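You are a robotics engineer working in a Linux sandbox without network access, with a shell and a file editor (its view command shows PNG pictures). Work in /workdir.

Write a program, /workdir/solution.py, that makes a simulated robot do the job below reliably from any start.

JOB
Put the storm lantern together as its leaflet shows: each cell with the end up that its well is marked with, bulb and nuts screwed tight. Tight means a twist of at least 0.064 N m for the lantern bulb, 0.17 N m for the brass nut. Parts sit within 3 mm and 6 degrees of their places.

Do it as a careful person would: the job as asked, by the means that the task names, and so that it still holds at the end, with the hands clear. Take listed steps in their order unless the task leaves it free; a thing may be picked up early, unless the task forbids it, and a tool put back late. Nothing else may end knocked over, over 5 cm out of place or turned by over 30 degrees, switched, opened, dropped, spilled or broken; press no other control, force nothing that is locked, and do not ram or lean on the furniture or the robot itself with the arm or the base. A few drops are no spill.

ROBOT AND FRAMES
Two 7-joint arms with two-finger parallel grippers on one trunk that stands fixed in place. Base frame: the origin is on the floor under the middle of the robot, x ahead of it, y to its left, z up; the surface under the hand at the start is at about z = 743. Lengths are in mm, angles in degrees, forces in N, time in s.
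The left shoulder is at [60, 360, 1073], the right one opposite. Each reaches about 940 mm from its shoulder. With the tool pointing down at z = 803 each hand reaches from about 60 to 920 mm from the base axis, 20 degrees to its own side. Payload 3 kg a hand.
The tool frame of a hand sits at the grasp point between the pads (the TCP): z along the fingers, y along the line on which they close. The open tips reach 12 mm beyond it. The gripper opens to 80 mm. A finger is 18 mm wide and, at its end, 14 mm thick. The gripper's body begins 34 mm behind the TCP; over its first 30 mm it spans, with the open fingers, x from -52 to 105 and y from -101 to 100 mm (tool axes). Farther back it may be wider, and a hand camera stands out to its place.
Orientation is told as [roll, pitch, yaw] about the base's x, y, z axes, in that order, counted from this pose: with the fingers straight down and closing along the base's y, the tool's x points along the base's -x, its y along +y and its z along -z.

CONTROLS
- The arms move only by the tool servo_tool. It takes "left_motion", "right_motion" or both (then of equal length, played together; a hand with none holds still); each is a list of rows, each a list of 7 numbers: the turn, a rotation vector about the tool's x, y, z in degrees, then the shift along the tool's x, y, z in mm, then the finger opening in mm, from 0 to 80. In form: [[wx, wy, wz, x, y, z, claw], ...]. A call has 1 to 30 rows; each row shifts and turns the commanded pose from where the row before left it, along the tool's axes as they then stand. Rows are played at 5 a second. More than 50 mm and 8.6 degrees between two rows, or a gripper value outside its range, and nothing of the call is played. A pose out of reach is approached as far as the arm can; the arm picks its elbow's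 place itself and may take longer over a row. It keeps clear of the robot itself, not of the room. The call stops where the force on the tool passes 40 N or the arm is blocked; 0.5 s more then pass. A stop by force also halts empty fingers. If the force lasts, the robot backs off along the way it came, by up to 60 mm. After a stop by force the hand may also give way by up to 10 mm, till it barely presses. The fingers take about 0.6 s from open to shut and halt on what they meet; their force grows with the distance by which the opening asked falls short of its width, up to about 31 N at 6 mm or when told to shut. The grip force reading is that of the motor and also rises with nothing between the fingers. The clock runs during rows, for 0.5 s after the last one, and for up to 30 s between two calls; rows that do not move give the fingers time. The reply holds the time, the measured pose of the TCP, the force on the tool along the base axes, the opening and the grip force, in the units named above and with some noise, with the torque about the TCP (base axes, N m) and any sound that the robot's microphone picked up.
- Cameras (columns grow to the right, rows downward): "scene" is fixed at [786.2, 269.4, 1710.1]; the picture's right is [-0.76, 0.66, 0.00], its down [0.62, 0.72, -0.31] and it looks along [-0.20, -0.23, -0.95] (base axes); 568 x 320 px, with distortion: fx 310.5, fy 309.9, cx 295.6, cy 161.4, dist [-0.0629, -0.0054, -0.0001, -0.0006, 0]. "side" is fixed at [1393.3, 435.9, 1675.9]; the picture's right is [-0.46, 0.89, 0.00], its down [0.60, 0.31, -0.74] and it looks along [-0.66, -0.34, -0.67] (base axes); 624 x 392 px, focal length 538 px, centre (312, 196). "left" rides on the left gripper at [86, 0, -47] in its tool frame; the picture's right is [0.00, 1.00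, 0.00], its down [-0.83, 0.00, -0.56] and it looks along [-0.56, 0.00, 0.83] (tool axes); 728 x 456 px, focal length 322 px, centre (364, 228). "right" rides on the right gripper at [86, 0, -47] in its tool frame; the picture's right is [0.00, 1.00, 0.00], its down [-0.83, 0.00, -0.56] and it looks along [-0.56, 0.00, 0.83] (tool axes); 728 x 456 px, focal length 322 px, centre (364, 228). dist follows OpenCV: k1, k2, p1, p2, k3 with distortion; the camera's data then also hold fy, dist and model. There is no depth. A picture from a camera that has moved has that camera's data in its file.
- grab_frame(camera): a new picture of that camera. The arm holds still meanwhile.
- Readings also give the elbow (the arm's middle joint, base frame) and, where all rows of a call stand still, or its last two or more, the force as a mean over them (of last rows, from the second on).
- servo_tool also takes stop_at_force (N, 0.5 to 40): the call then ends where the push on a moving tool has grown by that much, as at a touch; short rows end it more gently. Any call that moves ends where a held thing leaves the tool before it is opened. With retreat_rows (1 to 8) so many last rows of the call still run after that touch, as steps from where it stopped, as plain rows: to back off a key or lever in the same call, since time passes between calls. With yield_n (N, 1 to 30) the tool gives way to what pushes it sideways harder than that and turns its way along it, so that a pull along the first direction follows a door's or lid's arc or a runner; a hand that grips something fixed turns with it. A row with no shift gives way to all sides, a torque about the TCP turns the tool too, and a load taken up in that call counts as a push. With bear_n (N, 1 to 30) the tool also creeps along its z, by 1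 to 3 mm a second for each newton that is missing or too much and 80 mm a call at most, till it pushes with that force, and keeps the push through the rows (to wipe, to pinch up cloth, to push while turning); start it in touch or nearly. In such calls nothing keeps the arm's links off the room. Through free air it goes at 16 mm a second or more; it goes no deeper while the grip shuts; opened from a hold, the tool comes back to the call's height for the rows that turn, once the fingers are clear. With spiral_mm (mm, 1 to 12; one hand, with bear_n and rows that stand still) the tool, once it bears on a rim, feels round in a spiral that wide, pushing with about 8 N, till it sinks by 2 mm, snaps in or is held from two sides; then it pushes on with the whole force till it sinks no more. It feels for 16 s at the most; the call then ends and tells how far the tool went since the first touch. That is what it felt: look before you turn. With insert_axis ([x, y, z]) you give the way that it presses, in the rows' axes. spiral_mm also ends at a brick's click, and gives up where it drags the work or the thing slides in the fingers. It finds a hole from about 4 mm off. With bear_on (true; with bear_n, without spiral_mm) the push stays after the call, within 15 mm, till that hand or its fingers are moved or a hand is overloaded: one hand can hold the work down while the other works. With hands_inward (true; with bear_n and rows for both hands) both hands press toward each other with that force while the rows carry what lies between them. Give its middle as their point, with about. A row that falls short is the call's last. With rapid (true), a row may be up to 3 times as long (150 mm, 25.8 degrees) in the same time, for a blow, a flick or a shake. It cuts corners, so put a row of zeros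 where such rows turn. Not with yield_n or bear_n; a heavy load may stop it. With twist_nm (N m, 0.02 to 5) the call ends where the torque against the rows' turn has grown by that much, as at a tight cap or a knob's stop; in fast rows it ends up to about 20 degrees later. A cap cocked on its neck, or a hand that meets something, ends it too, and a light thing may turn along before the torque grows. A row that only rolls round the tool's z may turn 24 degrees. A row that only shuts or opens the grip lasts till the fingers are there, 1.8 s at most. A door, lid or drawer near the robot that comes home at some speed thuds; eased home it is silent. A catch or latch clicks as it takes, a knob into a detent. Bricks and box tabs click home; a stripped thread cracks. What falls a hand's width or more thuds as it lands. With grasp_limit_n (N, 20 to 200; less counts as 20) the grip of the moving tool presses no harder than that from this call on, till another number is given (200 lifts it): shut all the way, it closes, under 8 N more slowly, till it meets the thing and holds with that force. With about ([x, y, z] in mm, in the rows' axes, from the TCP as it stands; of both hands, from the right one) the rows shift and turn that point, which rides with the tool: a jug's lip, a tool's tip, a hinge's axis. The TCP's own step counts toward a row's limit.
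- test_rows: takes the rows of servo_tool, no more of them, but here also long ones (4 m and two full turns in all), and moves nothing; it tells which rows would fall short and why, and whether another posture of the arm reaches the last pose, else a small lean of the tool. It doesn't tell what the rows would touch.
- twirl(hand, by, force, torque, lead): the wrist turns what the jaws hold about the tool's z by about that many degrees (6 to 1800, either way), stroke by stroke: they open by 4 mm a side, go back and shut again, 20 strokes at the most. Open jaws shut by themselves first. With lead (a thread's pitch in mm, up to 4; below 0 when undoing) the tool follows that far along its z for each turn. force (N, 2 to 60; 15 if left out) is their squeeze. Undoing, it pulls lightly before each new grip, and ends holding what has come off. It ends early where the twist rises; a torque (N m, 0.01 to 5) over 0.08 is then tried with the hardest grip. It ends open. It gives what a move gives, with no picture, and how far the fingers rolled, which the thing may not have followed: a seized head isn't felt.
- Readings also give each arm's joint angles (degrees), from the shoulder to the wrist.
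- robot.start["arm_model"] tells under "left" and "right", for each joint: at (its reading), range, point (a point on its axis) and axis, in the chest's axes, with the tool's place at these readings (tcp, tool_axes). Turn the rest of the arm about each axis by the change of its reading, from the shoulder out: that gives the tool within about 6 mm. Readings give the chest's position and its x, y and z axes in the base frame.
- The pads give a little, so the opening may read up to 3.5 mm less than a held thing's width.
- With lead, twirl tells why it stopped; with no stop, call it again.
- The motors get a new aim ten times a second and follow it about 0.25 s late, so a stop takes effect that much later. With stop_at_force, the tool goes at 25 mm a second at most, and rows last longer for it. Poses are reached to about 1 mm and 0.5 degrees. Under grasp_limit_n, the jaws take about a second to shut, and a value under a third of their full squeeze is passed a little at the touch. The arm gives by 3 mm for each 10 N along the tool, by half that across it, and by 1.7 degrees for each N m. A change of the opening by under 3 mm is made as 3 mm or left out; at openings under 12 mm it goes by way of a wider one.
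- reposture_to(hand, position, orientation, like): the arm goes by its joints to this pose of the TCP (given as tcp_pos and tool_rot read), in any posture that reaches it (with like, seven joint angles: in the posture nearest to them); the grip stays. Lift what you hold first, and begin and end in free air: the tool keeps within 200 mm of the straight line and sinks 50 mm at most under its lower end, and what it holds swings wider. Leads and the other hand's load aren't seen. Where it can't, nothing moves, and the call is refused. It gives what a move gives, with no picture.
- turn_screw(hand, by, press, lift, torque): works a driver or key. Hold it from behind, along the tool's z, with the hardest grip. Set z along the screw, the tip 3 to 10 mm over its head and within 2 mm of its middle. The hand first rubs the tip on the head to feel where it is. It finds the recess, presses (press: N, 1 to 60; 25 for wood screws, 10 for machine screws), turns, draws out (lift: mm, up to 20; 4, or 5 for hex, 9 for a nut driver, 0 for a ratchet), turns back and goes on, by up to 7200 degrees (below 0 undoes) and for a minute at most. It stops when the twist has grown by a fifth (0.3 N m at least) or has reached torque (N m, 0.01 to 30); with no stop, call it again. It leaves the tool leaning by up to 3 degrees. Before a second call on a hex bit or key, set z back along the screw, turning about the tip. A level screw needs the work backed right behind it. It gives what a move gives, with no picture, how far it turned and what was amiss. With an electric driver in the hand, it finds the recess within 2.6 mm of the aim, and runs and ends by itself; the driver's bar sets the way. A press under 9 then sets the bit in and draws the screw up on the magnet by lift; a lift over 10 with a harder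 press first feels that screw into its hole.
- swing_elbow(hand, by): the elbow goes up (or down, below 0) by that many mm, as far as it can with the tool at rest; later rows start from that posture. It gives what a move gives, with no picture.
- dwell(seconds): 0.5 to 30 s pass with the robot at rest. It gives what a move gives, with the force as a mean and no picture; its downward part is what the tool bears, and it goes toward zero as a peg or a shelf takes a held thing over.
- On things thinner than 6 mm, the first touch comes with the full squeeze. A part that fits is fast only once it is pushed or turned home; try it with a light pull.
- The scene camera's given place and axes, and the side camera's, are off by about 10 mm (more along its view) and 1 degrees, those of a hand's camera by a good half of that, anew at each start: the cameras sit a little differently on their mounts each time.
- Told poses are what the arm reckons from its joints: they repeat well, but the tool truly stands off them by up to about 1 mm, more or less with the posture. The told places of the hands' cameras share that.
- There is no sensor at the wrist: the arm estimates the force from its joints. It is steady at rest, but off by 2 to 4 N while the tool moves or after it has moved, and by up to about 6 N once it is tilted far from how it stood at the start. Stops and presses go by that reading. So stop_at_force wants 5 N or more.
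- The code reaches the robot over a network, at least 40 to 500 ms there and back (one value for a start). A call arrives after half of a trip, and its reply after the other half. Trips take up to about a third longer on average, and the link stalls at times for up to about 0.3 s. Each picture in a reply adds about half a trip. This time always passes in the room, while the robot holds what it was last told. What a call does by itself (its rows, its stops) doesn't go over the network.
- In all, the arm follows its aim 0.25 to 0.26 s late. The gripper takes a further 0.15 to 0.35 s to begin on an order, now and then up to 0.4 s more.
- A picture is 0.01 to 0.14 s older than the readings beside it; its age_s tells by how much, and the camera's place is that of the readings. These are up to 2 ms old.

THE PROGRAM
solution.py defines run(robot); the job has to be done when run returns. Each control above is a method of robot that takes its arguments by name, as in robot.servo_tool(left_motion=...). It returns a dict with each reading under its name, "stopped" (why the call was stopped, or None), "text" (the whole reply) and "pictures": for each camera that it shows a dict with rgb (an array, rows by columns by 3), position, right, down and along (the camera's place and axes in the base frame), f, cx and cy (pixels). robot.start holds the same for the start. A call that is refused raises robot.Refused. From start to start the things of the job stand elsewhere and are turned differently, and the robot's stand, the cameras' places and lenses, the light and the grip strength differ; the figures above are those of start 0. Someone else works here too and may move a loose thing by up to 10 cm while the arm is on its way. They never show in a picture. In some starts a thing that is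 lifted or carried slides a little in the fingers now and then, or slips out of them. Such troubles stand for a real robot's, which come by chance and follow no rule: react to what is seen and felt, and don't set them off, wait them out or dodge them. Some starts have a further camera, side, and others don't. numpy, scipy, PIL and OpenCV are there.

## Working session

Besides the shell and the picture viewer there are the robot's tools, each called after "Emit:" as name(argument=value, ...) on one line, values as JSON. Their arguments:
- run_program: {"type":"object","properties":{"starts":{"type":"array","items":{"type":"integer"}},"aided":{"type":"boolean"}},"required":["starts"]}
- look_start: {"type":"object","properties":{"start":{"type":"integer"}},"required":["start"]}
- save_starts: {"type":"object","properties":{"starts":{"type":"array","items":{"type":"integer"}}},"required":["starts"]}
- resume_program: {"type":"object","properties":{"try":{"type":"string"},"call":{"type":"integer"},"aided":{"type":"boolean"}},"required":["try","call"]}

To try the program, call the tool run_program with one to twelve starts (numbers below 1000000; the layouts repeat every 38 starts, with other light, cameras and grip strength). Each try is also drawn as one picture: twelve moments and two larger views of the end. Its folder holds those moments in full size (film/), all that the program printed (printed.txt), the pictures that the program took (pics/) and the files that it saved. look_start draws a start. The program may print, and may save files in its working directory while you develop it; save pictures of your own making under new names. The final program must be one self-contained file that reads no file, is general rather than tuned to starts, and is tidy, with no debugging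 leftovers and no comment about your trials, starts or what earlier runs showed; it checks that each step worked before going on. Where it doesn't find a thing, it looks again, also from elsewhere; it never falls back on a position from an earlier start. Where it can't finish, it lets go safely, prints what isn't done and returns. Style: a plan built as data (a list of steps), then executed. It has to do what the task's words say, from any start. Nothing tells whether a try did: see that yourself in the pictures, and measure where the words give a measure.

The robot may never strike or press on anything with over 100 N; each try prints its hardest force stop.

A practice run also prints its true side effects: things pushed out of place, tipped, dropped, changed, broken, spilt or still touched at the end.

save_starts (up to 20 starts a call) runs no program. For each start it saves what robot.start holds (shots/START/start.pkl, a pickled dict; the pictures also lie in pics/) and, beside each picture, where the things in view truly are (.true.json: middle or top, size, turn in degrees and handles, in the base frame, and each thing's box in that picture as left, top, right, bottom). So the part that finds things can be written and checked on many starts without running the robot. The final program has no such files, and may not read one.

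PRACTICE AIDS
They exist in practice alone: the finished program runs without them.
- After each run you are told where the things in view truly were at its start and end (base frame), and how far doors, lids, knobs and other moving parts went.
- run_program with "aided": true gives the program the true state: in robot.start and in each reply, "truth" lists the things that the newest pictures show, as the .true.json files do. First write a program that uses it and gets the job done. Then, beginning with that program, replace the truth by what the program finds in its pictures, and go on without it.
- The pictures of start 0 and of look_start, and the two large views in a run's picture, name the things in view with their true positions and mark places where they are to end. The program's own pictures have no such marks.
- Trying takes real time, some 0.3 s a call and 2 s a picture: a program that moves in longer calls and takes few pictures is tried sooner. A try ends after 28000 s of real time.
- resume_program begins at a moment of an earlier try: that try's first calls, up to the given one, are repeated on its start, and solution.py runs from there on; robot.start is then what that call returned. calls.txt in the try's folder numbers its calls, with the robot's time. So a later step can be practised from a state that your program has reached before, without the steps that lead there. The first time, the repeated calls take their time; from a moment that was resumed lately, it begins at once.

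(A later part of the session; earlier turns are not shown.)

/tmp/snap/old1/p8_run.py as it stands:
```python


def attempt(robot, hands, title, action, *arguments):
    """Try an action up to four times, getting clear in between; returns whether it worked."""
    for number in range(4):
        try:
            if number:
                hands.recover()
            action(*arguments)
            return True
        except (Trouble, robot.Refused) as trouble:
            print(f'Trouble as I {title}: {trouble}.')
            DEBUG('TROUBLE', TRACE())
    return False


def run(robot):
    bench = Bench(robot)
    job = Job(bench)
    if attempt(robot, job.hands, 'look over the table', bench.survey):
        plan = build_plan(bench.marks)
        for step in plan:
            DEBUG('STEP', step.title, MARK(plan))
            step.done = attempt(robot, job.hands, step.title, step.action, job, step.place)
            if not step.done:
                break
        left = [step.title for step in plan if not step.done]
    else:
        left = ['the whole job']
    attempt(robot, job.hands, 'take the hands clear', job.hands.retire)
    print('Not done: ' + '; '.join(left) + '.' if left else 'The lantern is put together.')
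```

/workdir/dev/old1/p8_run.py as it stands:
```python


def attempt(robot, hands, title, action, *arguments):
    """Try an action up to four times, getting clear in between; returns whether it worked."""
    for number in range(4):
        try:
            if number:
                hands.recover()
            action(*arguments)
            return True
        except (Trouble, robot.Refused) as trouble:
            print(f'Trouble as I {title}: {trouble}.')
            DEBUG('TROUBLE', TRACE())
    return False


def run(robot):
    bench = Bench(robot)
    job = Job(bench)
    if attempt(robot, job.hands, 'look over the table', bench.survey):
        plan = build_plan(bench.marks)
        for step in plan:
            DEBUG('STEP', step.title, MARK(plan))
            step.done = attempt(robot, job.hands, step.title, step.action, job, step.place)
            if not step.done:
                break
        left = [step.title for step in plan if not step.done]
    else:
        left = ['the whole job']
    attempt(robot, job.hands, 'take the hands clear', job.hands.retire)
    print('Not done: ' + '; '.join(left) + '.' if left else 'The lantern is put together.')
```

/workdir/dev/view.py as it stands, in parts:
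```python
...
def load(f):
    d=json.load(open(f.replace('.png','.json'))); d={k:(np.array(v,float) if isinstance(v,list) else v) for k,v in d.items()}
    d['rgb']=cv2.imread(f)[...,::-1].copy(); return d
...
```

View /tmp/m1.png

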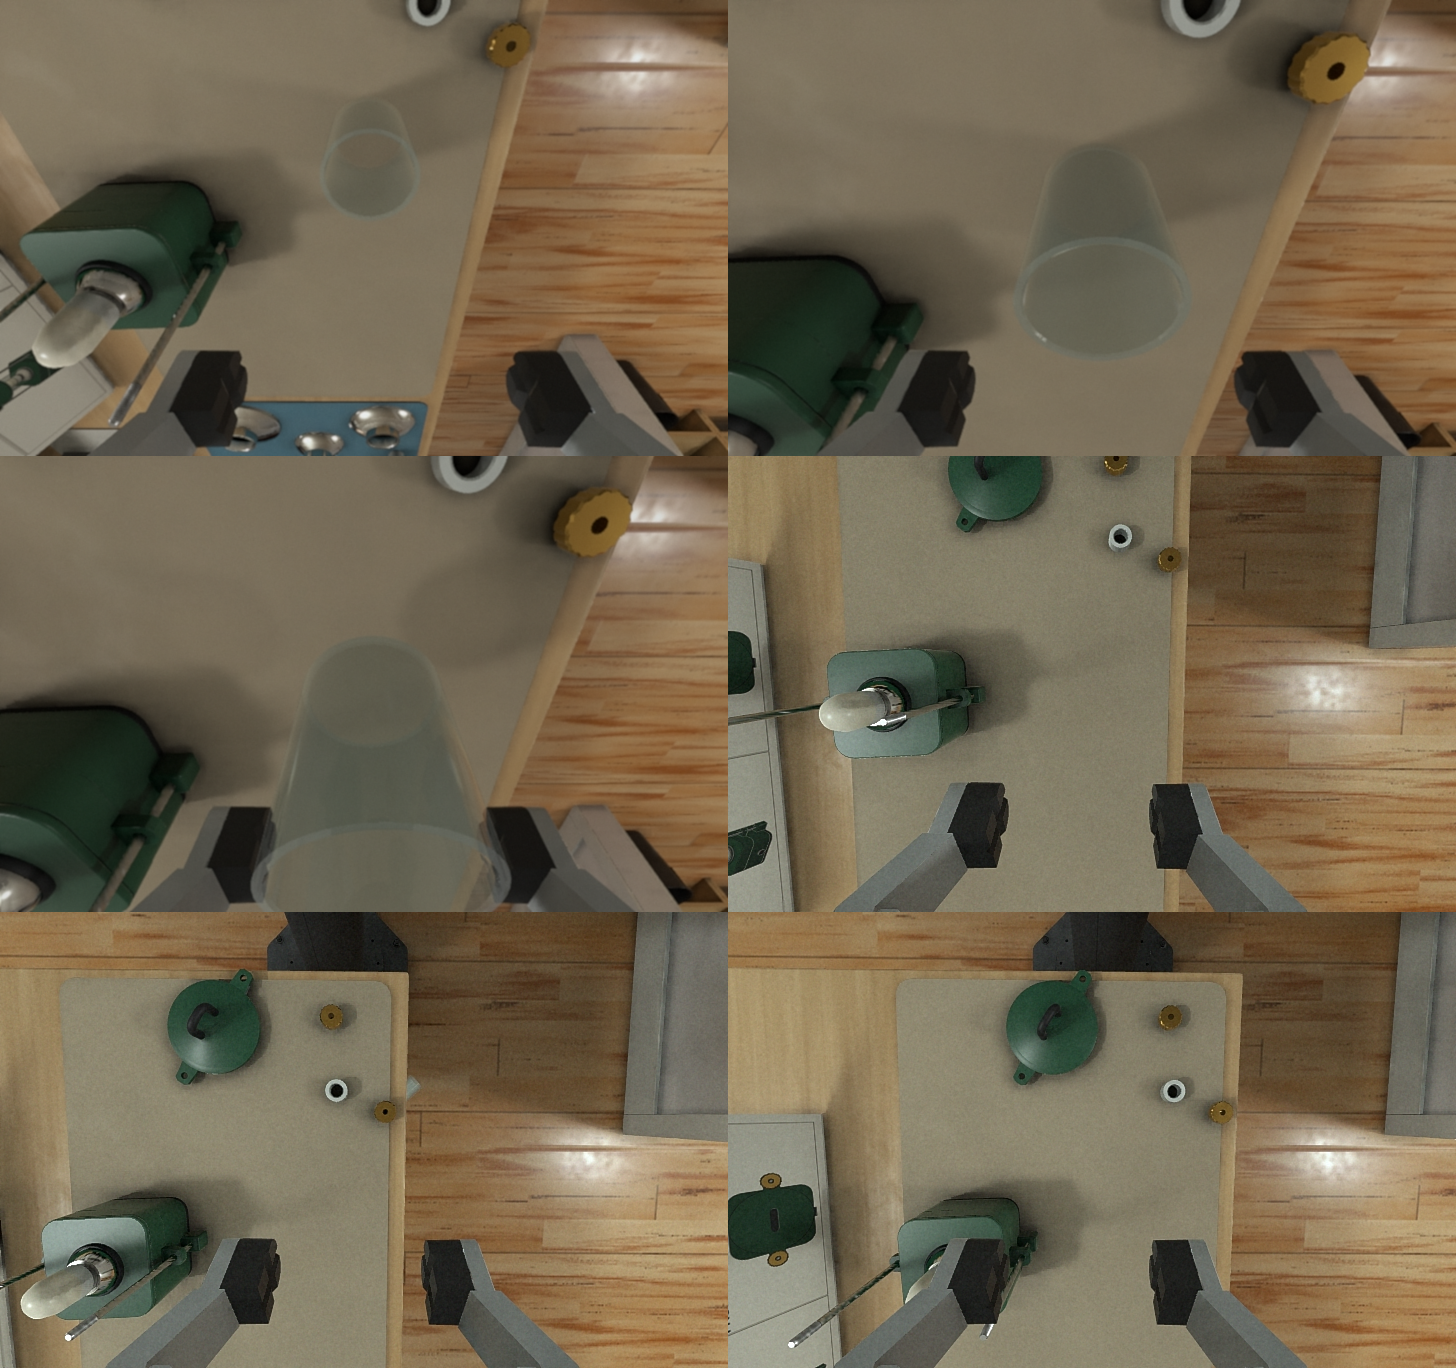

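View /tmp/m2.png

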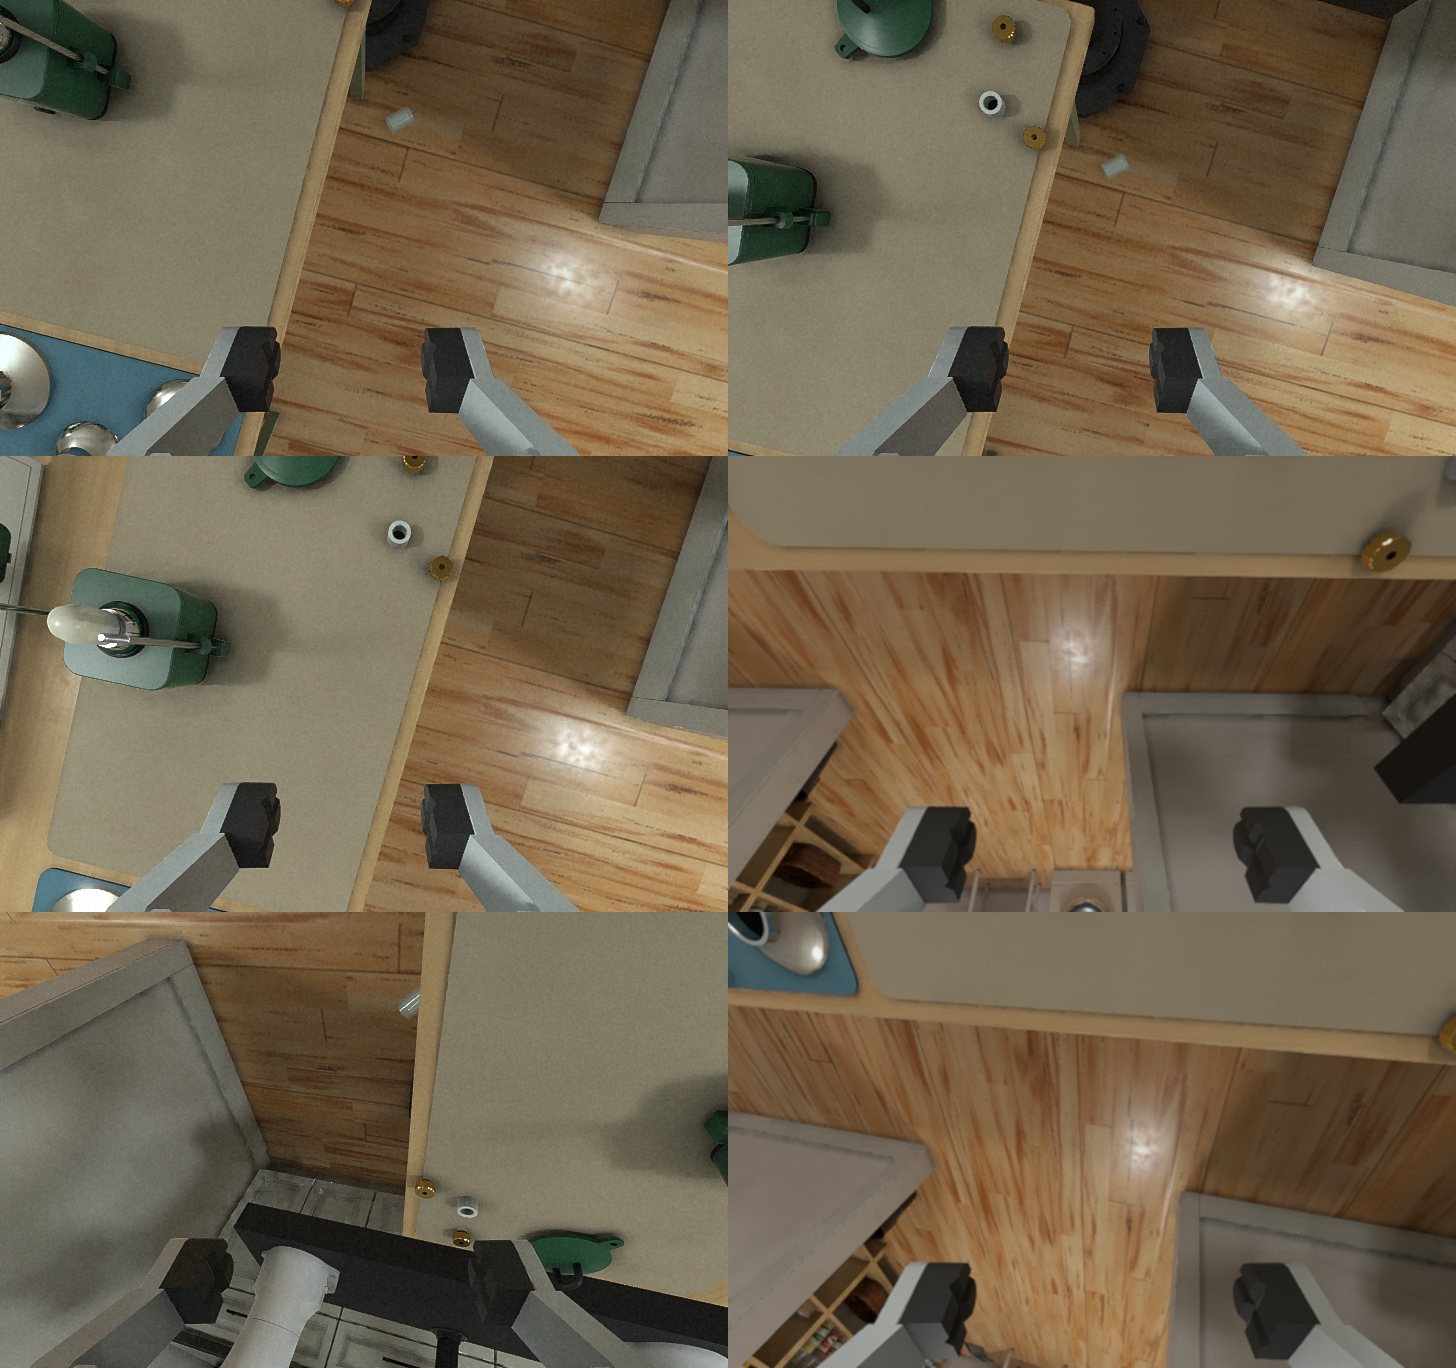

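```bash
cd /workdir; for s in 200 201 202 203 204 205 206 207 208 210 211; do echo "== $s"; cat runs/055_start$s/printed.txt; tail -1 runs/055_start$s/calls.txt; done; ls dev; sed -n 1,140p solution.py
```

```text
== 200
Trouble as I put on the battery lid: the right arm stopped in row 5 (right hand): the held thing left the tool; the commanded pose is now the measured one.
The lantern is put together.
844 1473.7 s reposture_to
== 201
The lantern is put together.
818 1622.9 s reposture_to
== 202
The lantern is put together.
771 1410.8 s reposture_to
== 203
The lantern is put together.
785 1345.4 s reposture_to
== 204
Trouble as I put in a cell with its minus end up: the cell sticks 37 mm above its seat.
The lantern is put together.
823 1482.6 s reposture_to
== 205
The lantern is put together.
742 1268.9 s reposture_to
== 206
Trouble as I screw the bulb tight: the lantern does not show where it stood.
The lantern is put together.
829 1585.9 s reposture_to
== 207
The lantern is put together.
822 1423.9 s reposture_to
== 208
Trouble as I put in a cell with its minus end up: the left arm stopped in row 5 (left hand): the held thing left the tool; the commanded pose is now the measured one.
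Trouble as I put in a cell with its minus end up: the left arm stopped (left hand): the held thing left the tool; the commanded pose is now the measured one.
Trouble as I put on the battery lid: the right arm stopped in row 7 (right hand): the held thing left the tool; the commanded pose is now the measured one.
Trouble as I set the first nut on its rod: the left arm stopped in row 4 (left hand): the held thing left the tool; the commanded pose is now the measured one.
The lantern is put together.
870 1620.7 s reposture_to
== 210
The lantern is put together.
798 1491.0 s reposture_to
== 211
Trouble as I put in a cell with its plus end up: the cell has left the fingers.
The lantern is put together.
833 1562.6 s reposture_to
L.py
ba.py
build.sh
cal.pkl
collect.py
dbg.py
deep.py
dims.py
dry.py
ds.py
e1.py
e2.py
e3.py
e4.py
final.py
final_v1.py
final_v2.py
final_v3.py
lib0.py
makes.py
mock.py
old1
old2
p0_head.py
p1_geom.py
p2_find.py
p2_parts.py
p2_shapes.py
p2_view.py
p3_arm.py
p4_bench.py
p5_plan.py
p6_hands.py
p7_job.py
p8_run.py
plot.py
res.py
st.py
t1.py
t10.py
t11.py
t2.py
t3.py
t4.py
t5.py
t6.py
t7.py
t8.py
t9.py
t_survey.py
view.py
"""Assemble the storm lantern as its leaflet shows.

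Lengths are in mm and angles in degrees. A pose is a 4 x 4 matrix; a part's own frame
lies in the middle of its underside, with z up and x along the line of the rods.
"""
from contextlib import contextmanager, suppress
from dataclasses import dataclass, replace
from functools import lru_cache, partial
from itertools import product

import cv2
import numpy as np
from scipy.spatial import ConvexHull, cKDTree
from scipy.spatial.transform import Rotation


# ---------------------------------------------------------------- geometry

X, Y, Z = np.eye(3)
inverse = np.linalg.inv


def unit(v):
    v = np.asarray(v, float)
    return v / np.maximum(np.linalg.norm(v, axis=-1, keepdims=True), 1e-9)


def shift(*offset):
    pose = np.eye(4)
    pose[:3, 3] = np.hstack(offset)
    return pose


def turn(rotation_vector):
    pose = np.eye(4)
    pose[:3, :3] = cv2.Rodrigues(np.radians(np.asarray(rotation_vector, float)))[0]
    return pose


def apply(pose, points):
    return np.asarray(points, float) @ pose[:3, :3].T + pose[:3, 3]


def turn_between(a, b):
    """Rotation vector, in the axes of a, that turns a into b."""
    return Rotation.from_matrix(a[:3, :3].T @ b[:3, :3]).as_rotvec(degrees=True)


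def distance(a, b):
    return float(np.linalg.norm(a[:3, 3] - b[:3, 3]))


def bearing(v):
    return float(np.degrees(np.arctan2(v[1], v[0])))


def heading(angle):
    return np.array([np.cos(np.radians(angle)), np.sin(np.radians(angle)), 0.0])


def angle_between(u, v):
    return float(np.degrees(np.arccos(np.clip(unit(u) @ unit(v), -1, 1))))


def wrap(angle, period=360):
    return (angle + period / 2) % period - period / 2


def moved(pose, offset):
    """The pose shifted along the base axes."""
    return shift(offset) @ pose


def at_height(pose, z):
    return moved(pose, (z - pose[2, 3]) * Z)


def between(a, b, share):
    return moved(a @ turn(share * turn_between(a, b)), share * (b - a)[:3, 3])


def upright(pose, z):
    """The pose, stood level at a height."""
    return shift(pose[:2, 3], z) @ turn(bearing(pose[:3, 0]) * Z)


def spun_like(pose, like):
    """The pose, spun about its own z so that its y axis comes as near as it can to that of `like`."""
    return pose @ turn((bearing(like[:3, 1] @ pose[:3, :3]) - 90) * Z)


def downward(yaw, lean=0.0, toward=None):
    """Tool pointing down with its camera facing `yaw`; the fingers lean to `toward`."""
    axis = -heading((yaw if toward is None else toward) + 90)
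    return turn(lean * axis) @ turn(yaw * Z) @ turn(180 * Y)


# ---------------------------------------------------------------- shapes

RAY_STEPS = np.r_[1, 2, 3.5, 6, 9:170:4]


class Body:
    """A profile of (radius, height), bottom up, swept round an upright axis or a rectangle.

    `sharp` lists the profile's corners that show as lines; the rest show only as an outline.
    """

    def __init__(self, profile, sharp=(), at=(0, 0), core=(0, 0), hollow=False, outlined=True):
        self.profile = np.array(profile, float)
        self.at, self.core = np.array(at, float), np.array(core, float)
        self.hollow, self.outlined = hollow, outlined and not hollow
        rings = [self.ring(*corner) for corner in self.profile]
        self.points = np.concatenate([points for points, _ in rings])
        self.outward = np.concatenate([outward for _, outward in rings])
        self.corner = np.concatenate([np.full(len(points), k) for k, (points, _) in enumerate(rings)])
        self.sharp = np.isin(self.corner, sharp)

    def ring(self, radius, height, spacing=2.0):
        points, outward = [], []
        count = max(3, int(radius * np.pi / 2 / spacing))
        for quarter, signs in enumerate(((1, 1), (-1, 1), (-1, -1), (1, -1))):
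            middle = np.r_[self.at + self.core * signs, height]
            arc = [heading(90 * (quarter + (k + 0.5) / count)) for k in range(count)]
            side, ahead = heading(90 * quarter + 90), heading(90 * quarter + 180)
            flat = np.arange(spacing / 2, 2 * self.core[quarter % 2], spacing)
            points += [middle + radius * way for way in arc] + [middle + radius * side + s * ahead for s in flat]
            outward += arc + [side] * len(flat)
        return np.array(points), np.array(outward)

    def skin(self):
        """Points all over the top and the sides."""
        line = np.vstack([(0, self.profile[-1, 1]), self.profile[::-1]])
        rings = [self.ring(*corner)[0] for a, b in zip(line, line[1:])
                 for corner in np.linspace(b, a, int(np.linalg.norm(a - b) / 4) + 2)]
        xs, ys = np.meshgrid(*[np.arange(-half, half + 1, 4) for half in self.core])
        top = np.c_[xs.ravel(), ys.ravel(), np.zeros(xs.size)] + np.r_[self.at, self.profile[-1, 1]]
        return np.concatenate(rings + [top])

    def edges(self, eye):
```

View /workdir/runs/055_start206/film.png

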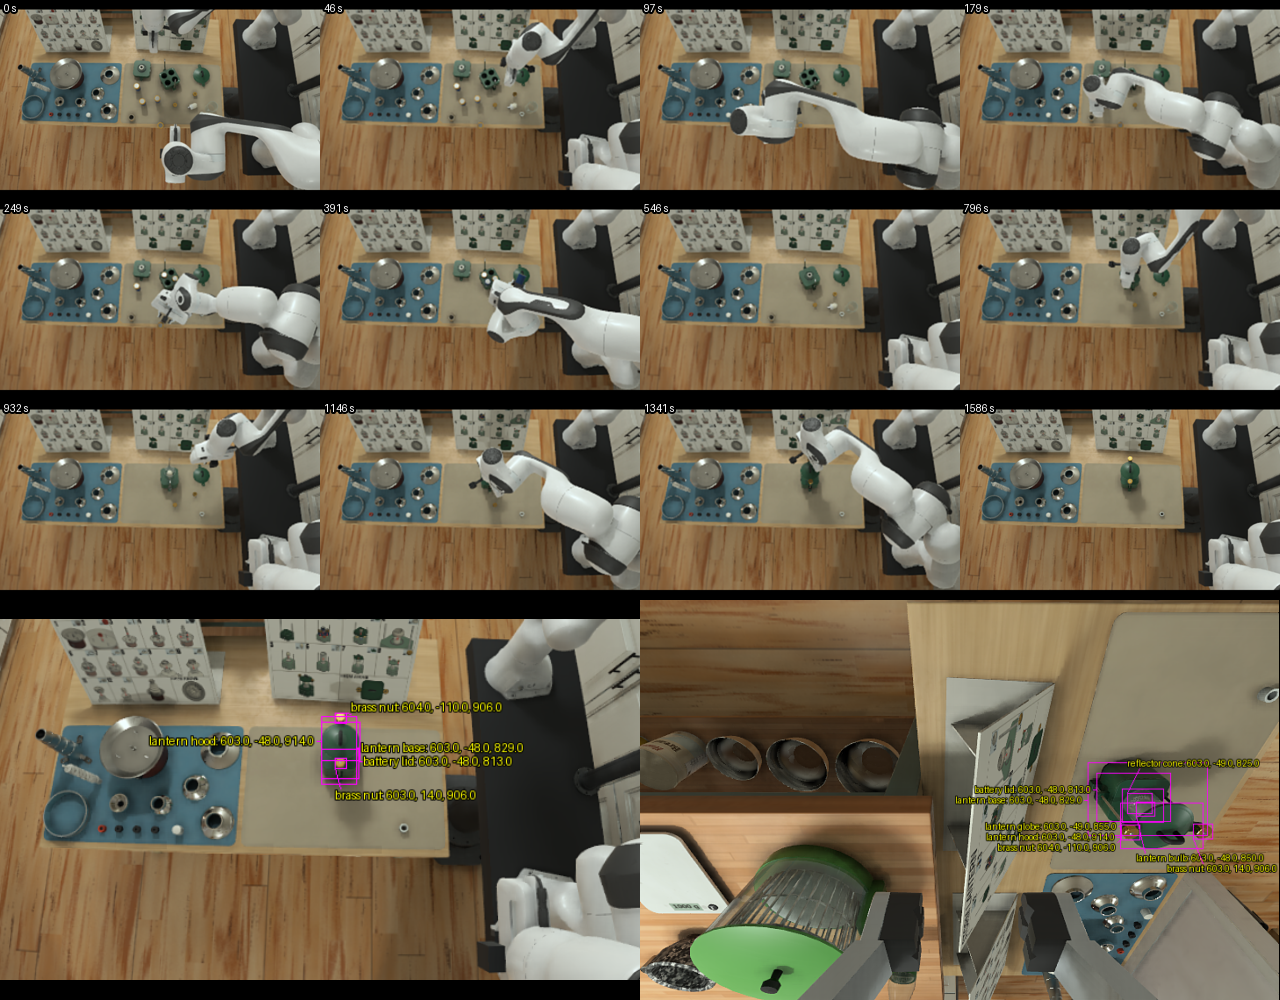

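```bash
cd /workdir; sed -n '/^# -.* the job/,$p' solution.py | head -5; grep -n "^# ---" solution.py; cat dev/p7_job.py | sed -n 1,330p
```

```text
# ---------------------------------------------------------------- the job

SEATED = 3.5        # most that a picture shows a seated part above its seat
PROBES = [np.zeros(3)] + [far * heading(angle + 33 * far) for far in (0.9, 1.8) for angle in range(0, 360, 60)]

17:# ---------------------------------------------------------------- geometry
98:# ---------------------------------------------------------------- shapes
371:# ---------------------------------------------------------------- pictures
495:# ---------------------------------------------------------------- finding things
670:# ---------------------------------------------------------------- arms
926:# ---------------------------------------------------------------- the bench
1238:# ---------------------------------------------------------------- choosing grips
1611:# ---------------------------------------------------------------- handling parts
1815:# ---------------------------------------------------------------- the job
2105:# ---------------------------------------------------------------- the plan


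# ---------------------------------------------------------------- the job

SEATED = 3.5        # most that a picture shows a seated part above its seat
PROBES = [np.zeros(3)] + [far * heading(angle + 33 * far) for far in (0.9, 1.8) for angle in range(0, 360, 60)]


class Job:
    """The actions that the plan's steps are made of."""

    def __init__(self, bench):
        self.bench, self.hands = bench, Hands(bench)

    def seat(self, place):
        return self.bench.base.pose @ place.seat

    def height(self, arm, place):
        """Of the held part above its seat."""
        if arm.width < arm.held_width - 4:
            raise Trouble(f'the {place.kind.name} has left the fingers')
        return arm.held.pose[2, 3] - self.seat(place)[2, 3]

    # -- getting there

    def approach(self, arm, place, hold, spin):
        """Come over the place from above, looking again and again at the lantern and at what the hand holds."""
        bench, views = self.bench, []

        def tool(aside, rise):
            pose = moved(self.seat(place) @ turn(spin * Z), (place.entry + rise) * Z) @ inverse(arm.hold if arm.held else hold)
            options = [pose @ shift(0, share * aside, 0) for share in (1, 0.7, 0.4)]
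            return next((option for option in options if arm.posture(moved(option, 15 * Z)) is not None), pose)
        bench.go_over(arm, tool(*place.looks[0]))
        bench.sight_lantern([arm.look()], arm.held)
        for aside, rise in place.looks:
            (arm.move if aside else arm.creep)(tool(aside, rise))
            views.append(arm.look())
            if arm.held:
                self.hands.regard(arm, views[-1])
            bench.sight_lantern(views, arm.held)
        arm.creep(tool(0, 3))

    def hand_for(self, place):
        """(arm, hold, width, spin, height to let go at) for the hand that gets at the place most easily."""
        hold, width = place.straight_holds()[0]
        options = [(self.hands.planner.seating(arm, hold, width, place), arm) for arm in self.bench.arms if not arm.held]
        seating, arm = min(options, key=lambda option: option[0] or (np.inf,))
        if not seating:
            raise Trouble(f'no hand can get at the {place.kind.name}')
        return arm, hold, width, *seating[1:]

    def reach(self, place):
        """The arm whose open fingers are round the part in its place; one is brought there if none is."""
        for arm in self.bench.arms:
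            if distance(arm.tool, self.seat(place) @ inverse(place.straight_holds()[0][0])) < 27:
                return arm
        arm, hold, width, spin, drop = self.hand_for(place)
        arm.grip(width + 9)
        self.approach(arm, place, hold, spin)
        arm.creep(moved(arm.aim, (drop - place.entry - 3) * Z))
        return arm

    def down_to(self, arm, place, rise, speed, force):
        """Feel the held part down to a height above its seat; returns the height that it gets to."""
        arm.follow([moved(arm.aim, (rise - self.height(arm, place)) * Z)], step=speed, stop_at_force=force)
        DEBUG('down', rise, self.height(arm, place), arm.force)
        return self.height(arm, place)

    def enter(self, place):
        """Fetch a part and feel it into its guide; returns the arm and the height to let go at."""
        arm = self.hands.fetch(place)
        seating = self.hands.planner.seating(arm, arm.hold, arm.width, place)
        if not seating:
            raise Trouble(f'the {place.kind.name} cannot be put in as it is held')
        _, spin, drop = seating
        self.approach(arm, place, arm.hold, spin)
        over = arm.aim
        for offset in PROBES:
            if offset.any():
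                arm.move(at_height(arm.aim, over[2, 3]), moved(over, offset), step=3)
            if self.down_to(arm, place, place.entry - 7, 1.2, 6) < place.entry - 1.5:
                return arm, drop
        raise Trouble(f'the {place.kind.name} does not go in')

    def settle(self, part, place):
        place.part, part.pose, part.placed = part, self.seat(place), True

    def release(self, place):
        part = place.part
        place.part, place.turns, part.placed = None, 0.0, False
        return part

    def leave_in(self, arm, place):
        self.settle(arm.held, place)
        self.hands.let_go(arm, 8)

    # -- checking

    def rise_in_picture(self, view, place):
        """How far the picture shows the part above its seat; None if it does not show it there."""
        bench, seat, fits = self.bench, self.seat(place), []
        others = [part.thing for part in bench.lantern() if part is not place.part]
        for rise in (0, 4, 8):
            pose = moved(seat, rise * Z)
            motion, score = fit([(place.kind.shape, pose)], [view], shift(pose[:3, 3]), (1, 1, 0.5, 0.3, 0.3, 3), others, 8)
            fits.append((score, (motion @ pose - seat)[2, 3]))
        score, rise = max(fits)
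        DEBUG('inspect', place.kind.name, score, rise, colour_share(Part(place.kind, seat), [view], others))
        return rise if score > place.kind.least_score else None

    def rise_seen(self, arm, place):
        """Take the hand off and see, if need be from three sides, how far the part stands above where it should."""
        self.hands.withdraw(arm)
        sides = [arm.aim @ shift(0, aside, 0) for aside in (60, -60)]
        rises = []
        for pose in [arm.aim] + [pose for pose in sides if arm.posture(pose) is not None]:
            arm.move(pose)
            view = arm.look()
            self.bench.sight_lantern([view])
            rise = self.rise_in_picture(view, place)
            rises += [] if rise is None else [rise - place.unscrewed]
            if rises and rises[-1] < SEATED:
                break
        return min(rises, default=None)

    def inspect(self, arm, place):
        rise = self.rise_seen(arm, place)
        if rise is None:
            raise Trouble(f'the {place.kind.name} does not show in its seat')
        if rise > SEATED:
            raise Trouble(f'the {place.kind.name} shows {rise:.0f} mm above its seat')

    def look_in(self, place):
        """Bring a free hand over the place, and see how far a part stands above its seat; None if none shows."""
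        arm, hold, _, spin, _ = self.hand_for(place)
        arm.grip(OPEN)
        self.bench.go_over(arm, self.seat(place) @ turn(spin * Z) @ inverse(hold))
        return self.rise_seen(arm, place)

    def recover(self, place=None):
        """Get clear after trouble, find the lantern and what has got away, and put down what keeps making trouble."""
        bench = self.bench
        lost = self.hands.back_off()
        if bench.lantern_lost:
            bench.seek_lantern()
        if place and place.part and self.look_in(place) is None:
            lost.append(self.release(place))
        for part in lost:
            over_seat = place and part.kind is place.kind and np.hypot(*(part.pose - self.seat(place))[:2, 3]) < 8
            if over_seat and self.look_in(place) is not None:
                self.settle(part, place)
            else:
                bench.seek(part)
        for arm in bench.arms:
            arm.setbacks += 1
            if arm.held and arm.setbacks > 1:
                self.hands.empty()

    def take_out(self, place):
        """Lift a part that has not gone home, so as to put it in anew."""
        arm = self.reach(place)
        self.hands.close_on(arm, place.part, place.straight_holds()[0][1])
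        self.release(place)
        arm.creep(moved(arm.aim, (place.entry + 10) * Z))

    # -- actions

    def fetch_out(self, parts, site):
        """Lay one of the parts clear of the lantern's site, or else slide the base out of its way; returns whether either is done."""
        hands, planner = self.hands, self.hands.planner
        for part in parts:
            route = planner.shifting(part, lambda: distance(part.pose, site) > 140 and not planner.hidden(part, site))
            DEBUG('hidden', part.kind.name, P(part.pose), route and P(route.lay))
            if route:
                if hands.pick(part, route.grasp):
                    hands.put_down(route.grasp.arm, route.lay)
                return True
        slide = next(filter(None, map(planner.slide_aside, parts)), None)
        if slide:
            DEBUG('hidden', 'aside', P(slide[1]))
            hands.slide_base(*slide)
        return bool(slide)

    def bring_in_reach(self, _):
        """Fetch out what the lantern would hide, and get the empty base to where its rods are in reach."""
        bench, planner = self.bench, self.hands.planner
        self.hands.empty()
        for number in range(16):
            slide = planner.slide_home()
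            site = slide[1] if slide else bench.base.pose if bench.at_home(bench.base.pose) else bench.home
            if number < 12 and self.fetch_out([part for part in bench.parts if part.kind.holds and planner.hidden(part, site)], site):
                continue
            if not slide:
                break
            DEBUG('home', P(slide[1]))
            self.hands.slide_base(*slide)
        if not bench.at_home(bench.base.pose):
            raise Trouble('the base does not come back to where it stood')

    def put_in(self, place):
        if place.part:
            if place.kind is KINDS['cell'] or (self.look_in(place) or 0) < SEATED:
                return
            self.take_out(place)
        arm, drop = self.enter(place)
        if self.height(arm, place) > drop + 6:
            self.down_to(arm, place, drop + 4, 4, 12)
        height = self.down_to(arm, place, drop or -6, 1.2, 26 if self.height(arm, place) > drop + 6 else 12)
        if height > drop + 3:
            raise Trouble(f'the {place.kind.name} sticks {height:.0f} mm above its seat')
        self.leave_in(arm, place)
        if place.kind is not KINDS['cell']:
            self.inspect(arm, place)

    def press_home(self, place):
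        """Push a cell down with the shut fingers, which tells its height as well."""
        self.put_in(place)
        arm = self.reach(place)
        top = place.part.cloud[:, 2].max() + FINGER_REACH
        arm.move(at_height(arm.aim, top + 30))
        arm.grip(0)
        arm.follow([at_height(arm.aim, top + 3)], step=4, stop_at_force=8)
        arm.follow([at_height(arm.aim, top - 8)], step=1.5, stop_at_force=28)
        rise = arm.tool[2, 3] - top
        DEBUG('press', rise, arm.force)
        if not -5 < rise < 3:
            raise Trouble(f'the cell is felt {rise:.0f} mm above its seat')
        self.inspect(arm, place)

    def start_thread(self, place):
        """Set a part on its thread: bear lightly on it, turn and waggle it till it has slid down to where that begins."""
        if place.part:
            return
        arm, _ = self.enter(place)
        seat = self.seat(place)
        forth = [seat @ turn(-angle * Z) @ inverse(seat) @ arm.aim for angle in range(5, 40, 5)]
        for waggle in (0, 0.3, 0.5, 0.7, 0.7):
            way = [moved(pose, waggle * heading(60 * k)) for k, pose in enumerate(forth[::-1] + forth)] if waggle else forth
            arm.follow([at_height(pose, arm.aim[2, 3]) for pose in way + forth[-1:]], swing=6, bear_n=5)
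            height = self.height(arm, place)
            DEBUG('run on', height, arm.force, arm.reply['stopped'])
            if height < place.thread.length + 1.8:
                break
        if height > place.thread.length + 6:
            raise Trouble(f'the {place.kind.name} does not get down to its thread')
        self.leave_in(arm, place)

    def stroke(self, arm, place, most, twist, swing):
        """Turn the part on by one stroke of the wrist; returns the angle at which the twist was reached, or None."""
        thread, seat = place.thread, self.seat(place)
        across = seat @ downward(180 if seat[:3, 0] @ arm.tool[:3, 0] > 0 else 0)
        start = moved(across @ turn(-thread.stroke / 2 * Z), (place.unscrewed + thread.grip) * Z)
        arm.move(arm.aim @ turn(turn_between(arm.aim, start)[2] * Z), start)
        by = min(most, thread.stroke, 73 * swing, arm.roll_room(arm.joints) - 8)
        width = place.straight_holds()[0][1]
        arm.idle_twists.append(arm.twist)
        self.hands.shut_on(arm, place.kind, width)
        slack = arm.twist - np.mean(arm.idle_twists)      # the stop counts from this reading, not from zero
        end = start @ turn(by * Z)
        stopped = arm.follow([end], swing=swing, twist_nm=float(max(0.05, twist + slack)))
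        arm.aim = arm.aim if stopped else end
        rolled = turn_between(start, arm.tool)[2]
        place.turns += rolled / 360
        DEBUG('stroke', '%.0f %.0f%s lvl %.2f slack %.2f end %.2f turns %.2f' % (by, rolled, '*' if stopped else '', twist, slack, arm.twist - np.mean(arm.idle_twists), place.turns), 'zero %.2f' % np.mean(arm.idle_twists), (inverse(seat) @ arm.tool)[:3, 3], arm.force, arm.width, TRUE(arm, place, swing < 8))
        self.bench.move_base(shift((arm.tool - end)[:2, 3], 0))     # the lantern creeps, and draws the hand along
        arm.grip(width + 8)
        arm.idle_twists.append(arm.twist)
        if stopped and 'torque grew' not in stopped:
            raise Trouble(f'the {arm.side} arm {stopped}')
        return rolled if stopped else None

    def screw(self, place, goal):
        """Turn the part on till it has made so many turns or keeps stalling; returns the arm."""
        self.start_thread(place)
        arm, thread, stalls = self.reach(place), place.thread, 0
        while place.turns < goal - 0.03 and stalls < (2 if place.turns > thread.turns - 0.03 else 5):
            if stalls or place.turns > thread.turns - 0.55:
                stall = self.stroke(arm, place, 360 * (goal - place.turns), thread.limit, 1.5)
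            else:
                stall = self.stroke(arm, place, 360 * (thread.turns - 0.5 - place.turns), thread.limit + 0.06, 8)
            stalls = stalls + 1 if stall is not None and stall < 15 else 0
        if place.turns < thread.turns - 2:
            raise Trouble(f'the {place.kind.name} jams after {place.turns:.1f} turns')
        return arm

    def run_down(self, place):
        """Screw a nut down till it just touches: tightened alone, it would tip the hood."""
        self.inspect(self.screw(place, place.thread.turns), place)

    def tighten(self, place):
        """Turn till the part is felt to bear the twist, and on from there till the pads slide or the limit is met."""
        for _ in range(5):
            arm = self.screw(place, max(place.turns, place.thread.turns) + 0.3)
            if self.stroke(arm, place, 100, place.thread.torque, 1.5) is not None:
                self.inspect(self.screw(place, place.turns + 0.3), place)
                return
        raise Trouble(f'the {place.kind.name} does not come tight')


# ---------------------------------------------------------------- the plan

@dataclass
class Thread:
    pitch: float
    length: float       # from where it catches down to the seat
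    torque: float       # the twist that has to be felt in the end; more than what counts as tight
    limit: float        # the twist at which any turning stops
    stroke: float       # how far the hand can roll among the other parts
    grip: float         # height of the TCP above the part's underside while it is turned

    @property
    def turns(self):
        return self.length / self.pitch


@dataclass
class Place:
    """Where a part belongs, in the frame of the base, and how it gets there."""
    kind: Kind
    seat: np.ndarray
    entry: float                            # height above the seat at which the part meets its guide
    drops: tuple = (0,)                     # heights above the seat at which it may be let go
    looks: tuple = ((0, 45), (0, 8))        # where to aim from: aside along the tool's y, and above the entry
    thread: Thread = None
    part: Part = None                       # what has been put there
    turns: float = 0.0                      # how far that has been screwed

    @property
    def unscrewed(self):
```

```bash
cd /workdir; cat dev/p8_run.py; ls runs/055_start206/pics | head -20; cat runs/055_start206/pics/$(ls runs/055_start206/pics | grep json | sed -n 8p)
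```

```text
def attempt(robot, title, action, recover):
    """Try an action up to five times, getting clear in between; returns whether it worked."""
    for number in range(5):
        try:
            if number:
                recover()
            action()
            return True
        except (Trouble, robot.Refused) as trouble:
            print(f'Trouble as I {title}: {trouble}.')
            DEBUG('TROUBLE', TRACE())
    return False


def run(robot):
    bench = Bench(robot)
    job = Job(bench)
    if attempt(robot, 'look over the table', bench.survey, job.recover):
        plan = build_plan(bench.marks)
        for step in plan:
            DEBUG('STEP', step.title, MARK(plan))
            step.done = attempt(robot, step.title, partial(step.action, job, step.place), partial(job.recover, step.place))
            if step.vital and not step.done:
                break
        left = [step.title for step in plan if not step.done]
    else:
        left = ['the whole job']
    attempt(robot, 'take the hands clear', job.hands.retire, job.hands.back_off)
    print('Not done: ' + '; '.join(left) + '.' if left else 'The lantern is put together.')
000_left.json
000_left.png
000_right.json
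000_right.png
000_scene.json
000_scene.png
000_side.json
000_side.png
005_left.json
005_left.png
008_left.json
008_left.png
010_left.json
010_left.png
012_left.json
012_left.png
015_left.json
015_left.png
021_right.json
021_right.png
{"position": [625.0, 20.3, 1096.3], "right": [0.0379, 0.9779, -0.2053], "down": [0.9069, 0.0526, 0.4181], "along": [0.4196, -0.2021, -0.8849], "f": 322.3, "cx": 364.0, "cy": 228.0, "age_s": 0.091}
```

Emit:
save_starts(starts=[200,201,202,203,204,205,206,207,208,209,210,211])

```text
shots/200: start.pkl, pics/000_scene.true.json, pics/000_right.true.json, pics/000_left.true.json, pics/000_side.true.json
shots/201: start.pkl, pics/000_scene.true.json, pics/000_right.true.json, pics/000_left.true.json, pics/000_side.true.json
shots/202: start.pkl, pics/000_scene.true.json, pics/000_right.true.json, pics/000_left.true.json, pics/000_side.true.json
shots/203: start.pkl, pics/000_scene.true.json, pics/000_right.true.json, pics/000_left.true.json, pics/000_side.true.json
shots/204: start.pkl, pics/000_scene.true.json, pics/000_right.true.json, pics/000_left.true.json, pics/000_side.true.json
shots/205: start.pkl, pics/000_scene.true.json, pics/000_right.true.json, pics/000_left.true.json, pics/000_side.true.json
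shots/206: start.pkl, pics/000_scene.true.json, pics/000_right.true.json, pics/000_left.true.json, pics/000_side.true.json
shots/207: start.pkl, pics/000_scene.true.json, pics/000_right.true.json, pics/000_left.true.json, pics/000_side.true.json
shots/208: start.pkl, pics/000_scene.true.json, pics/000_right.true.json, pics/000_left.true.json, pics/000_side.true.json
shots/209: start.pkl, pics/000_scene.true.json, pics/000_right.true.json, pics/000_left.true.json, pics/000_side.true.json
shots/210: start.pkl, pics/000_scene.true.json, pics/000_right.true.json, pics/000_left.true.json, pics/000_side.true.json
shots/211: start.pkl, pics/000_scene.true.json, pics/000_right.true.json, pics/000_left.true.json, pics/000_side.true.json
```

```bash
cd /workdir; sed -n '/^class Place/,$p' solution.py | sed -n 10,75p; grep -n "marks" solution.py; sed -n '/def read_marks/,/^def /p' solution.py
```

```text
    turns: float = 0.0                      # how far that has been screwed

    @property
    def unscrewed(self):
        """How far a part on the thread still stands above its seat."""
        return max(0.0, self.thread.length - self.turns * self.thread.pitch) if self.thread else 0.0

    def straight_holds(self):
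        """The holds with which an upright hand seats the part."""
        return [(hold, width) for hold, width in self.kind.holds if hold[2, 2] * self.seat[2, 2] < -0.99]


@dataclass
class Step:
    title: str
    action: callable
    place: Place
    vital: bool = True      # whether the later steps rest on it
    done: bool = False


def build_plan(marks):
    """The leaflet's steps, with each cell turned as its well is marked."""
    ends = {1: ('plus', shift(0, 0, 7.2)), -1: ('minus', shift(0, 0, 68) @ turn(180 * X))}
    past_it = ((120, 40), (-120, 40), (0, 10))
    lid = Place(KINDS['battery lid'], shift(0, 0, DECK), ROD_TOP - DECK, looks=past_it)
    cone = Place(KINDS['reflector cone'], shift(0, 0, 73.8), 18, (0, 2, 4, 6))
    bulb = Place(KINDS['bulb'], shift(0, 0, 79.7), 12.3, thread=Thread(2.8, 8.1, 0.2, 0.26, 104, 48))
    globe = Place(KINDS['globe'], shift(0, 0, GLOBE_SEAT), 17, looks=((0, 70), (0, 8)))
    hood = Place(KINDS['hood'], shift(0, 0, HOOD_SEAT), 22, looks=past_it)
    first, second = (Place(KINDS['brass nut'], shift(x, 0, 154.5), 17.5, (6,), thread=Thread(1, 5.95, 0.2, 0.52, 128, 21))
                     for x in (ROD_X, -ROD_X))
    plan = [Step('bring everything within reach', Job.bring_in_reach, None, vital=False)]
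    for mark, corner in sorted(zip(marks, CORNERS), reverse=True):
        end, seat = ends[mark]
        well = Place(KINDS['cell'], shift(np.multiply(corner, WELL_XY), 0) @ seat, 41, (2, 4, 6, 9, 12, 15, 18, 21, 24))
        plan += [Step(f'put in a cell with its {end} end up', Job.put_in, well),
                 Step('press that cell home', Job.press_home, well)]
    return plan + [
        Step('put on the battery lid', Job.put_in, lid),
        Step('put on the reflector cone', Job.put_in, cone),
        Step('set the bulb in its socket', Job.start_thread, bulb),
        Step('screw the bulb tight', Job.tighten, bulb),
        Step('put on the globe', Job.put_in, globe),
        Step('put on the hood', Job.put_in, hood),
        Step('set the first nut on its rod', Job.start_thread, first),
        Step('run the first nut down', Job.run_down, first),
        Step('set the second nut on its rod', Job.start_thread, second),
        Step('run the second nut down', Job.run_down, second),
        Step('screw the second nut tight', Job.tighten, second, vital=False),
        Step('screw the first nut tight', Job.tighten, first, vital=False),
        Step('go over the second nut again', Job.tighten, second, vital=False)]


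def attempt(robot, title, action, recover):
    """Try an action up to five times, getting clear in between; returns whether it worked."""
    for number in range(5):
        try:
            if number:
                recover()
            action()
            return True
        except (Trouble, robot.Refused) as trouble:
            print(f'Trouble as I {title}: {trouble}.')
    return False

957:        self.marks = []
1129:        """Find the base, set up both cameras on it, find the parts and read the marks of the wells."""
1136:        self.marks = [self.read_mark(corner, views) for corner in CORNERS]
2152:def build_plan(marks):
2164:    for mark, corner in sorted(zip(marks, CORNERS), reverse=True):
2202:        plan = build_plan(bench.marks)
```

```bash
cd /workdir; python3 - <<'E'
import json
d=json.load(open('shots/206/pics/000_scene.true.json'))
print(json.dumps(d)[:2500])
E
grep -n "def read_mark" -A26 solution.py; grep -nE "^(DECK|WELL_XY|CORNERS|ROD_X|ROD_TOP|MARK)" solution.py; grep -n "WELL_XY" solution.py | head -3
```

```text
{"time_s": 0.0, "things": [{"name": "lantern base", "centre": [604.0, -49.0, 829.0], "size": [142.0, 100.0, 172.0], "yaw": 117.0, "tilt": 0, "foot_top_z": [743.0, 915.0], "box": [282, 87, 319, 144]}, {"name": "lantern cell", "centre": [754.0, 96.0, 774.0], "size": [33.0, 33.0, 61.0], "yaw": 112.0, "tilt": 0, "foot_top_z": [743.0, 804.0], "box": [247, 158, 260, 171]}, {"name": "lantern cell", "centre": [649.0, 223.0, 773.0], "size": [33.0, 33.0, 61.0], "yaw": -83.0, "tilt": 10, "foot_top_z": [740.0, 806.0], "box": [279, 199, 291, 211]}, {"name": "lantern cell", "centre": [790.0, 8.0, 774.0], "size": [33.0, 33.0, 61.0], "yaw": -132.0, "tilt": 0, "foot_top_z": [743.0, 804.0], "box": [237, 130, 250, 145]}, {"name": "lantern cell", "centre":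 [671.0, 78.0, 774.0], "size": [33.0, 33.0, 61.0], "yaw": 104.0, "tilt": 0, "foot_top_z": [743.0, 804.0], "box": [274, 152, 285, 166]}, {"name": "battery lid", "centre": [770.0, -111.0, 765.0], "size": [142.0, 100.0, 44.0], "yaw": -94.0, "tilt": 0, "foot_top_z": [743.0, 787.0], "box": [236, 87, 268, 127]}, {"name": "reflector cone", "centre": [817.0, 182.0, 751.0], "size": [44.0, 44.0, 17.0], "yaw": 71.0, "tilt": 0, "foot_top_z": [743.0, 760.0], "box": [227, 184, 241, 198]}, {"name": "lantern globe", "centre": [367.0, 121.0, 781.0], "size": [59.0, 59.0, 76.0], "yaw": -177.0, "tilt": 0, "foot_top_z": [743.0, 819.0], "box": [363, 162, 387, 184]}, {"name": "lantern hood", "centre": [411.0, -81.0, 770.0], "size": [142.0, 100.0, 54.0], "yaw": -80.0, "tilt": 0, "foot_top_z": [743.0, 797.0], "box": [342, 97, 372, 137]}, {"name": "lantern bulb", "centre": [470.0, 113.0, 758.0], "size": [30.0, 30.0, 58.0], "yaw": -159.0, "tilt": 90, "foot_top_z": [743.0, 773.0], "box": [332, 166, 351, 177]}, {"name": "brass nut", "centre": [570.0, 105.0, 751.0], "size": [25.0, 25.0, 16.0], "yaw": -157.0, "tilt": 0, "foot_top_z": [743.0, 759.0], "box": [307, 165, 314, 173]}, {"name": "brass nut", "centre": [453.0, 38.0, 751.0], "size": [25.0, 25.0, 16.0], "yaw": 63.0, "tilt": 0, "foot_top_z": [743.0, 759.0], "box": [342, 146, 350, 154]}, {"name": "storm lantern leaflet", "centre": [603.0, -338.0, 873.0], "size": [420.0, 193.0, 265.0], "yaw": 177.0, "tilt": 0, "foot_top_z": [740.0, 1005.0], "box": [232, -18, 375, 77]}, {"name": "spinner crank", "centre": [750.0, -514.0, 1028.0], "handles": [[750.0, -506.0, 1035.0]], "moves": "turns", "axis": [0.0, 1.0, 0.0], "pivot": [750.0, -546.0, 985.0], "now": 0.0, "shut_open": [0.0, 360.0]}, {"name": "largest tier
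1145:    def read_mark(self, corner, views):
1146-        """+1 or -1: the sign printed beside the well in that corner."""
1147-        spots = np.array([(0, 3), (0, -3), (3, 0), (-3, 0), (4, 4), (-4, -4), (4, -4), (-4, 4)])
1148-        spots = apply(self.base.pose, np.c_[spots + np.multiply(corner, 40), np.full(len(spots), DECK)])
1149-        upright = level = 0.0
1150-        for view in views:
1151-            if np.linalg.norm(view.camera[:3, 3] - spots[0]) < 330 and view.shows(spots, [self.base.thing]).all():
1152-                light = view.sample(view.project(spots))[:, 0]
1153-                light = light - np.median(light[4:])
1154-                upright, level = upright + light[:2].mean(), level + light[2:4].mean()
1155-        return 1 if upright > 0.55 * level else -1
1156-
1157-    def sight_lantern(self, views, load=None):
1158-        """Refit the lantern, as far as it is built, to pictures in which the hand may hold a load."""
1159-        self.move_base(upright(self.base.pose, TABLE) @ inverse(self.base.pose))
1160-        firm = [part for part in self.lantern() if not part.kind.round]
1161-        for view in views:
1162-            view.blockers = [(load.kind.shape, view.tool @ view.arm.hold)] if load else []
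1163-        best, motion = 0.0, None
1164-        for reach in (4, 11):
1165-            change, score = fit([part.thing for part in firm], views, self.base.pose, (0.15, 0.15, 2, 3, 3, 0.7),
1166-                                self.near(self.base.middle, *firm), reach)
1167-            best, motion = (score, change) if score > best + 0.03 else (best, motion)
1168-            if best > 0.55:
1169-                break
1170-        for view in views:
1171-            view.blockers = []
215:ROD_X, ROD_TOP, WELL_XY, DECK = 62.0, 172.0, 23.0, 48.0
217:CORNERS = ((1, 1), (-1, 1), (-1, -1), (1, -1))
215:ROD_X, ROD_TOP, WELL_XY, DECK = 62.0, 172.0, 23.0, 48.0
220:    *[Body([(16.95, 8), (16.95, DECK)], sharp=[1], at=np.multiply(c, WELL_XY), hollow=True) for c in CORNERS],
2166:        well = Place(KINDS['cell'], shift(np.multiply(corner, WELL_XY), 0) @ seat, 41, (2, 4, 6, 9, 12, 15, 18, 21, 24))
```

```bash
cd /workdir; md5sum solution.py; cat > /tmp/pol.py <<'E'
import sys,cv2,json,os,glob,numpy as np
def base_of(s):
    for f in glob.glob(f'/workdir/shots/{s}/pics/*.true.json'):
        for t in json.load(open(f))['things']:
            if t['name']=='lantern base': return np.array(t['centre'][:2]),t['yaw']
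def strip(run,s,tmax=700,N=10,S=150,half=75):
    d=f'/workdir/runs/{run}_start{s}'
    calls=[(int(l.split()[0]),float(l.split()[1])) for l in open(d+'/calls.txt') if 'grab_frame' in l]
    pics=sorted((f for f in os.listdir(d+'/pics') if f.endswith('png') and not f.startswith('000')),key=lambda f:int(f.split('_')[0]))
    xy,yaw=base_of(s); a=np.radians(yaw); ex=np.array([np.cos(a),np.sin(a),0]); ey=np.array([-np.sin(a),np.cos(a),0])
    out=[]
    for (n,t),f in zip(calls,pics):
        if t>tmax: break
        c=json.load(open(d+'/pics/'+f[:-3]+'json')); p=np.array(c['position']); R=np.array([c['right'],c['down'],c['along']])
        mid=np.r_[xy,800.]; v=mid-p; r=np.linalg.norm(v)
        q=R@v
        if q[2]<=0 or r>380 or -v[2]/r<0.7: continue
        u=np.array([c['cx'],c['cy']])+c['f']*q[:2]/q[2]
        if not(60<u[0]<668 and 50<u[1]<400): continue
        g=np.linspace(-half,half,S); gx,gy=np.meshgrid(g,-g)
        P=mid+gx[...,None]*ex+gy[...,None]*ey; Q=(P-p)@R.T
        m=(np.array([c['cx'],c['cy']])+c['f']*Q[...,:2]/Q[...,2:]).astype(np.float32)
        im=cv2.remap(cv2.imread(d+'/pics/'+f),m[...,0],m[...,1],cv2.INTER_CUBIC)
        im=(255*(im/255.)**0.7).astype(np.uint8)
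        cv2.putText(im,f'{s} c{n} {t:.0f}s',(2,11),0,0.38,(0,255,255),1)
        out.append((n,im))
    return out
if __name__=='__main__':
    run,s=sys.argv[1],int(sys.argv[2])
    o=[im for _,im in strip(run,s)]
    while len(o)%10: o.append(o[0]*0)
    cv2.imwrite('/tmp/m.png',np.vstack([np.hstack(o[i:i+10]) for i in range(0,len(o),10)]))
E
python3 /tmp/pol.py 055 206
```

```text
ba7d68809e797fd985c9a392f9a16cd6  solution.py
```

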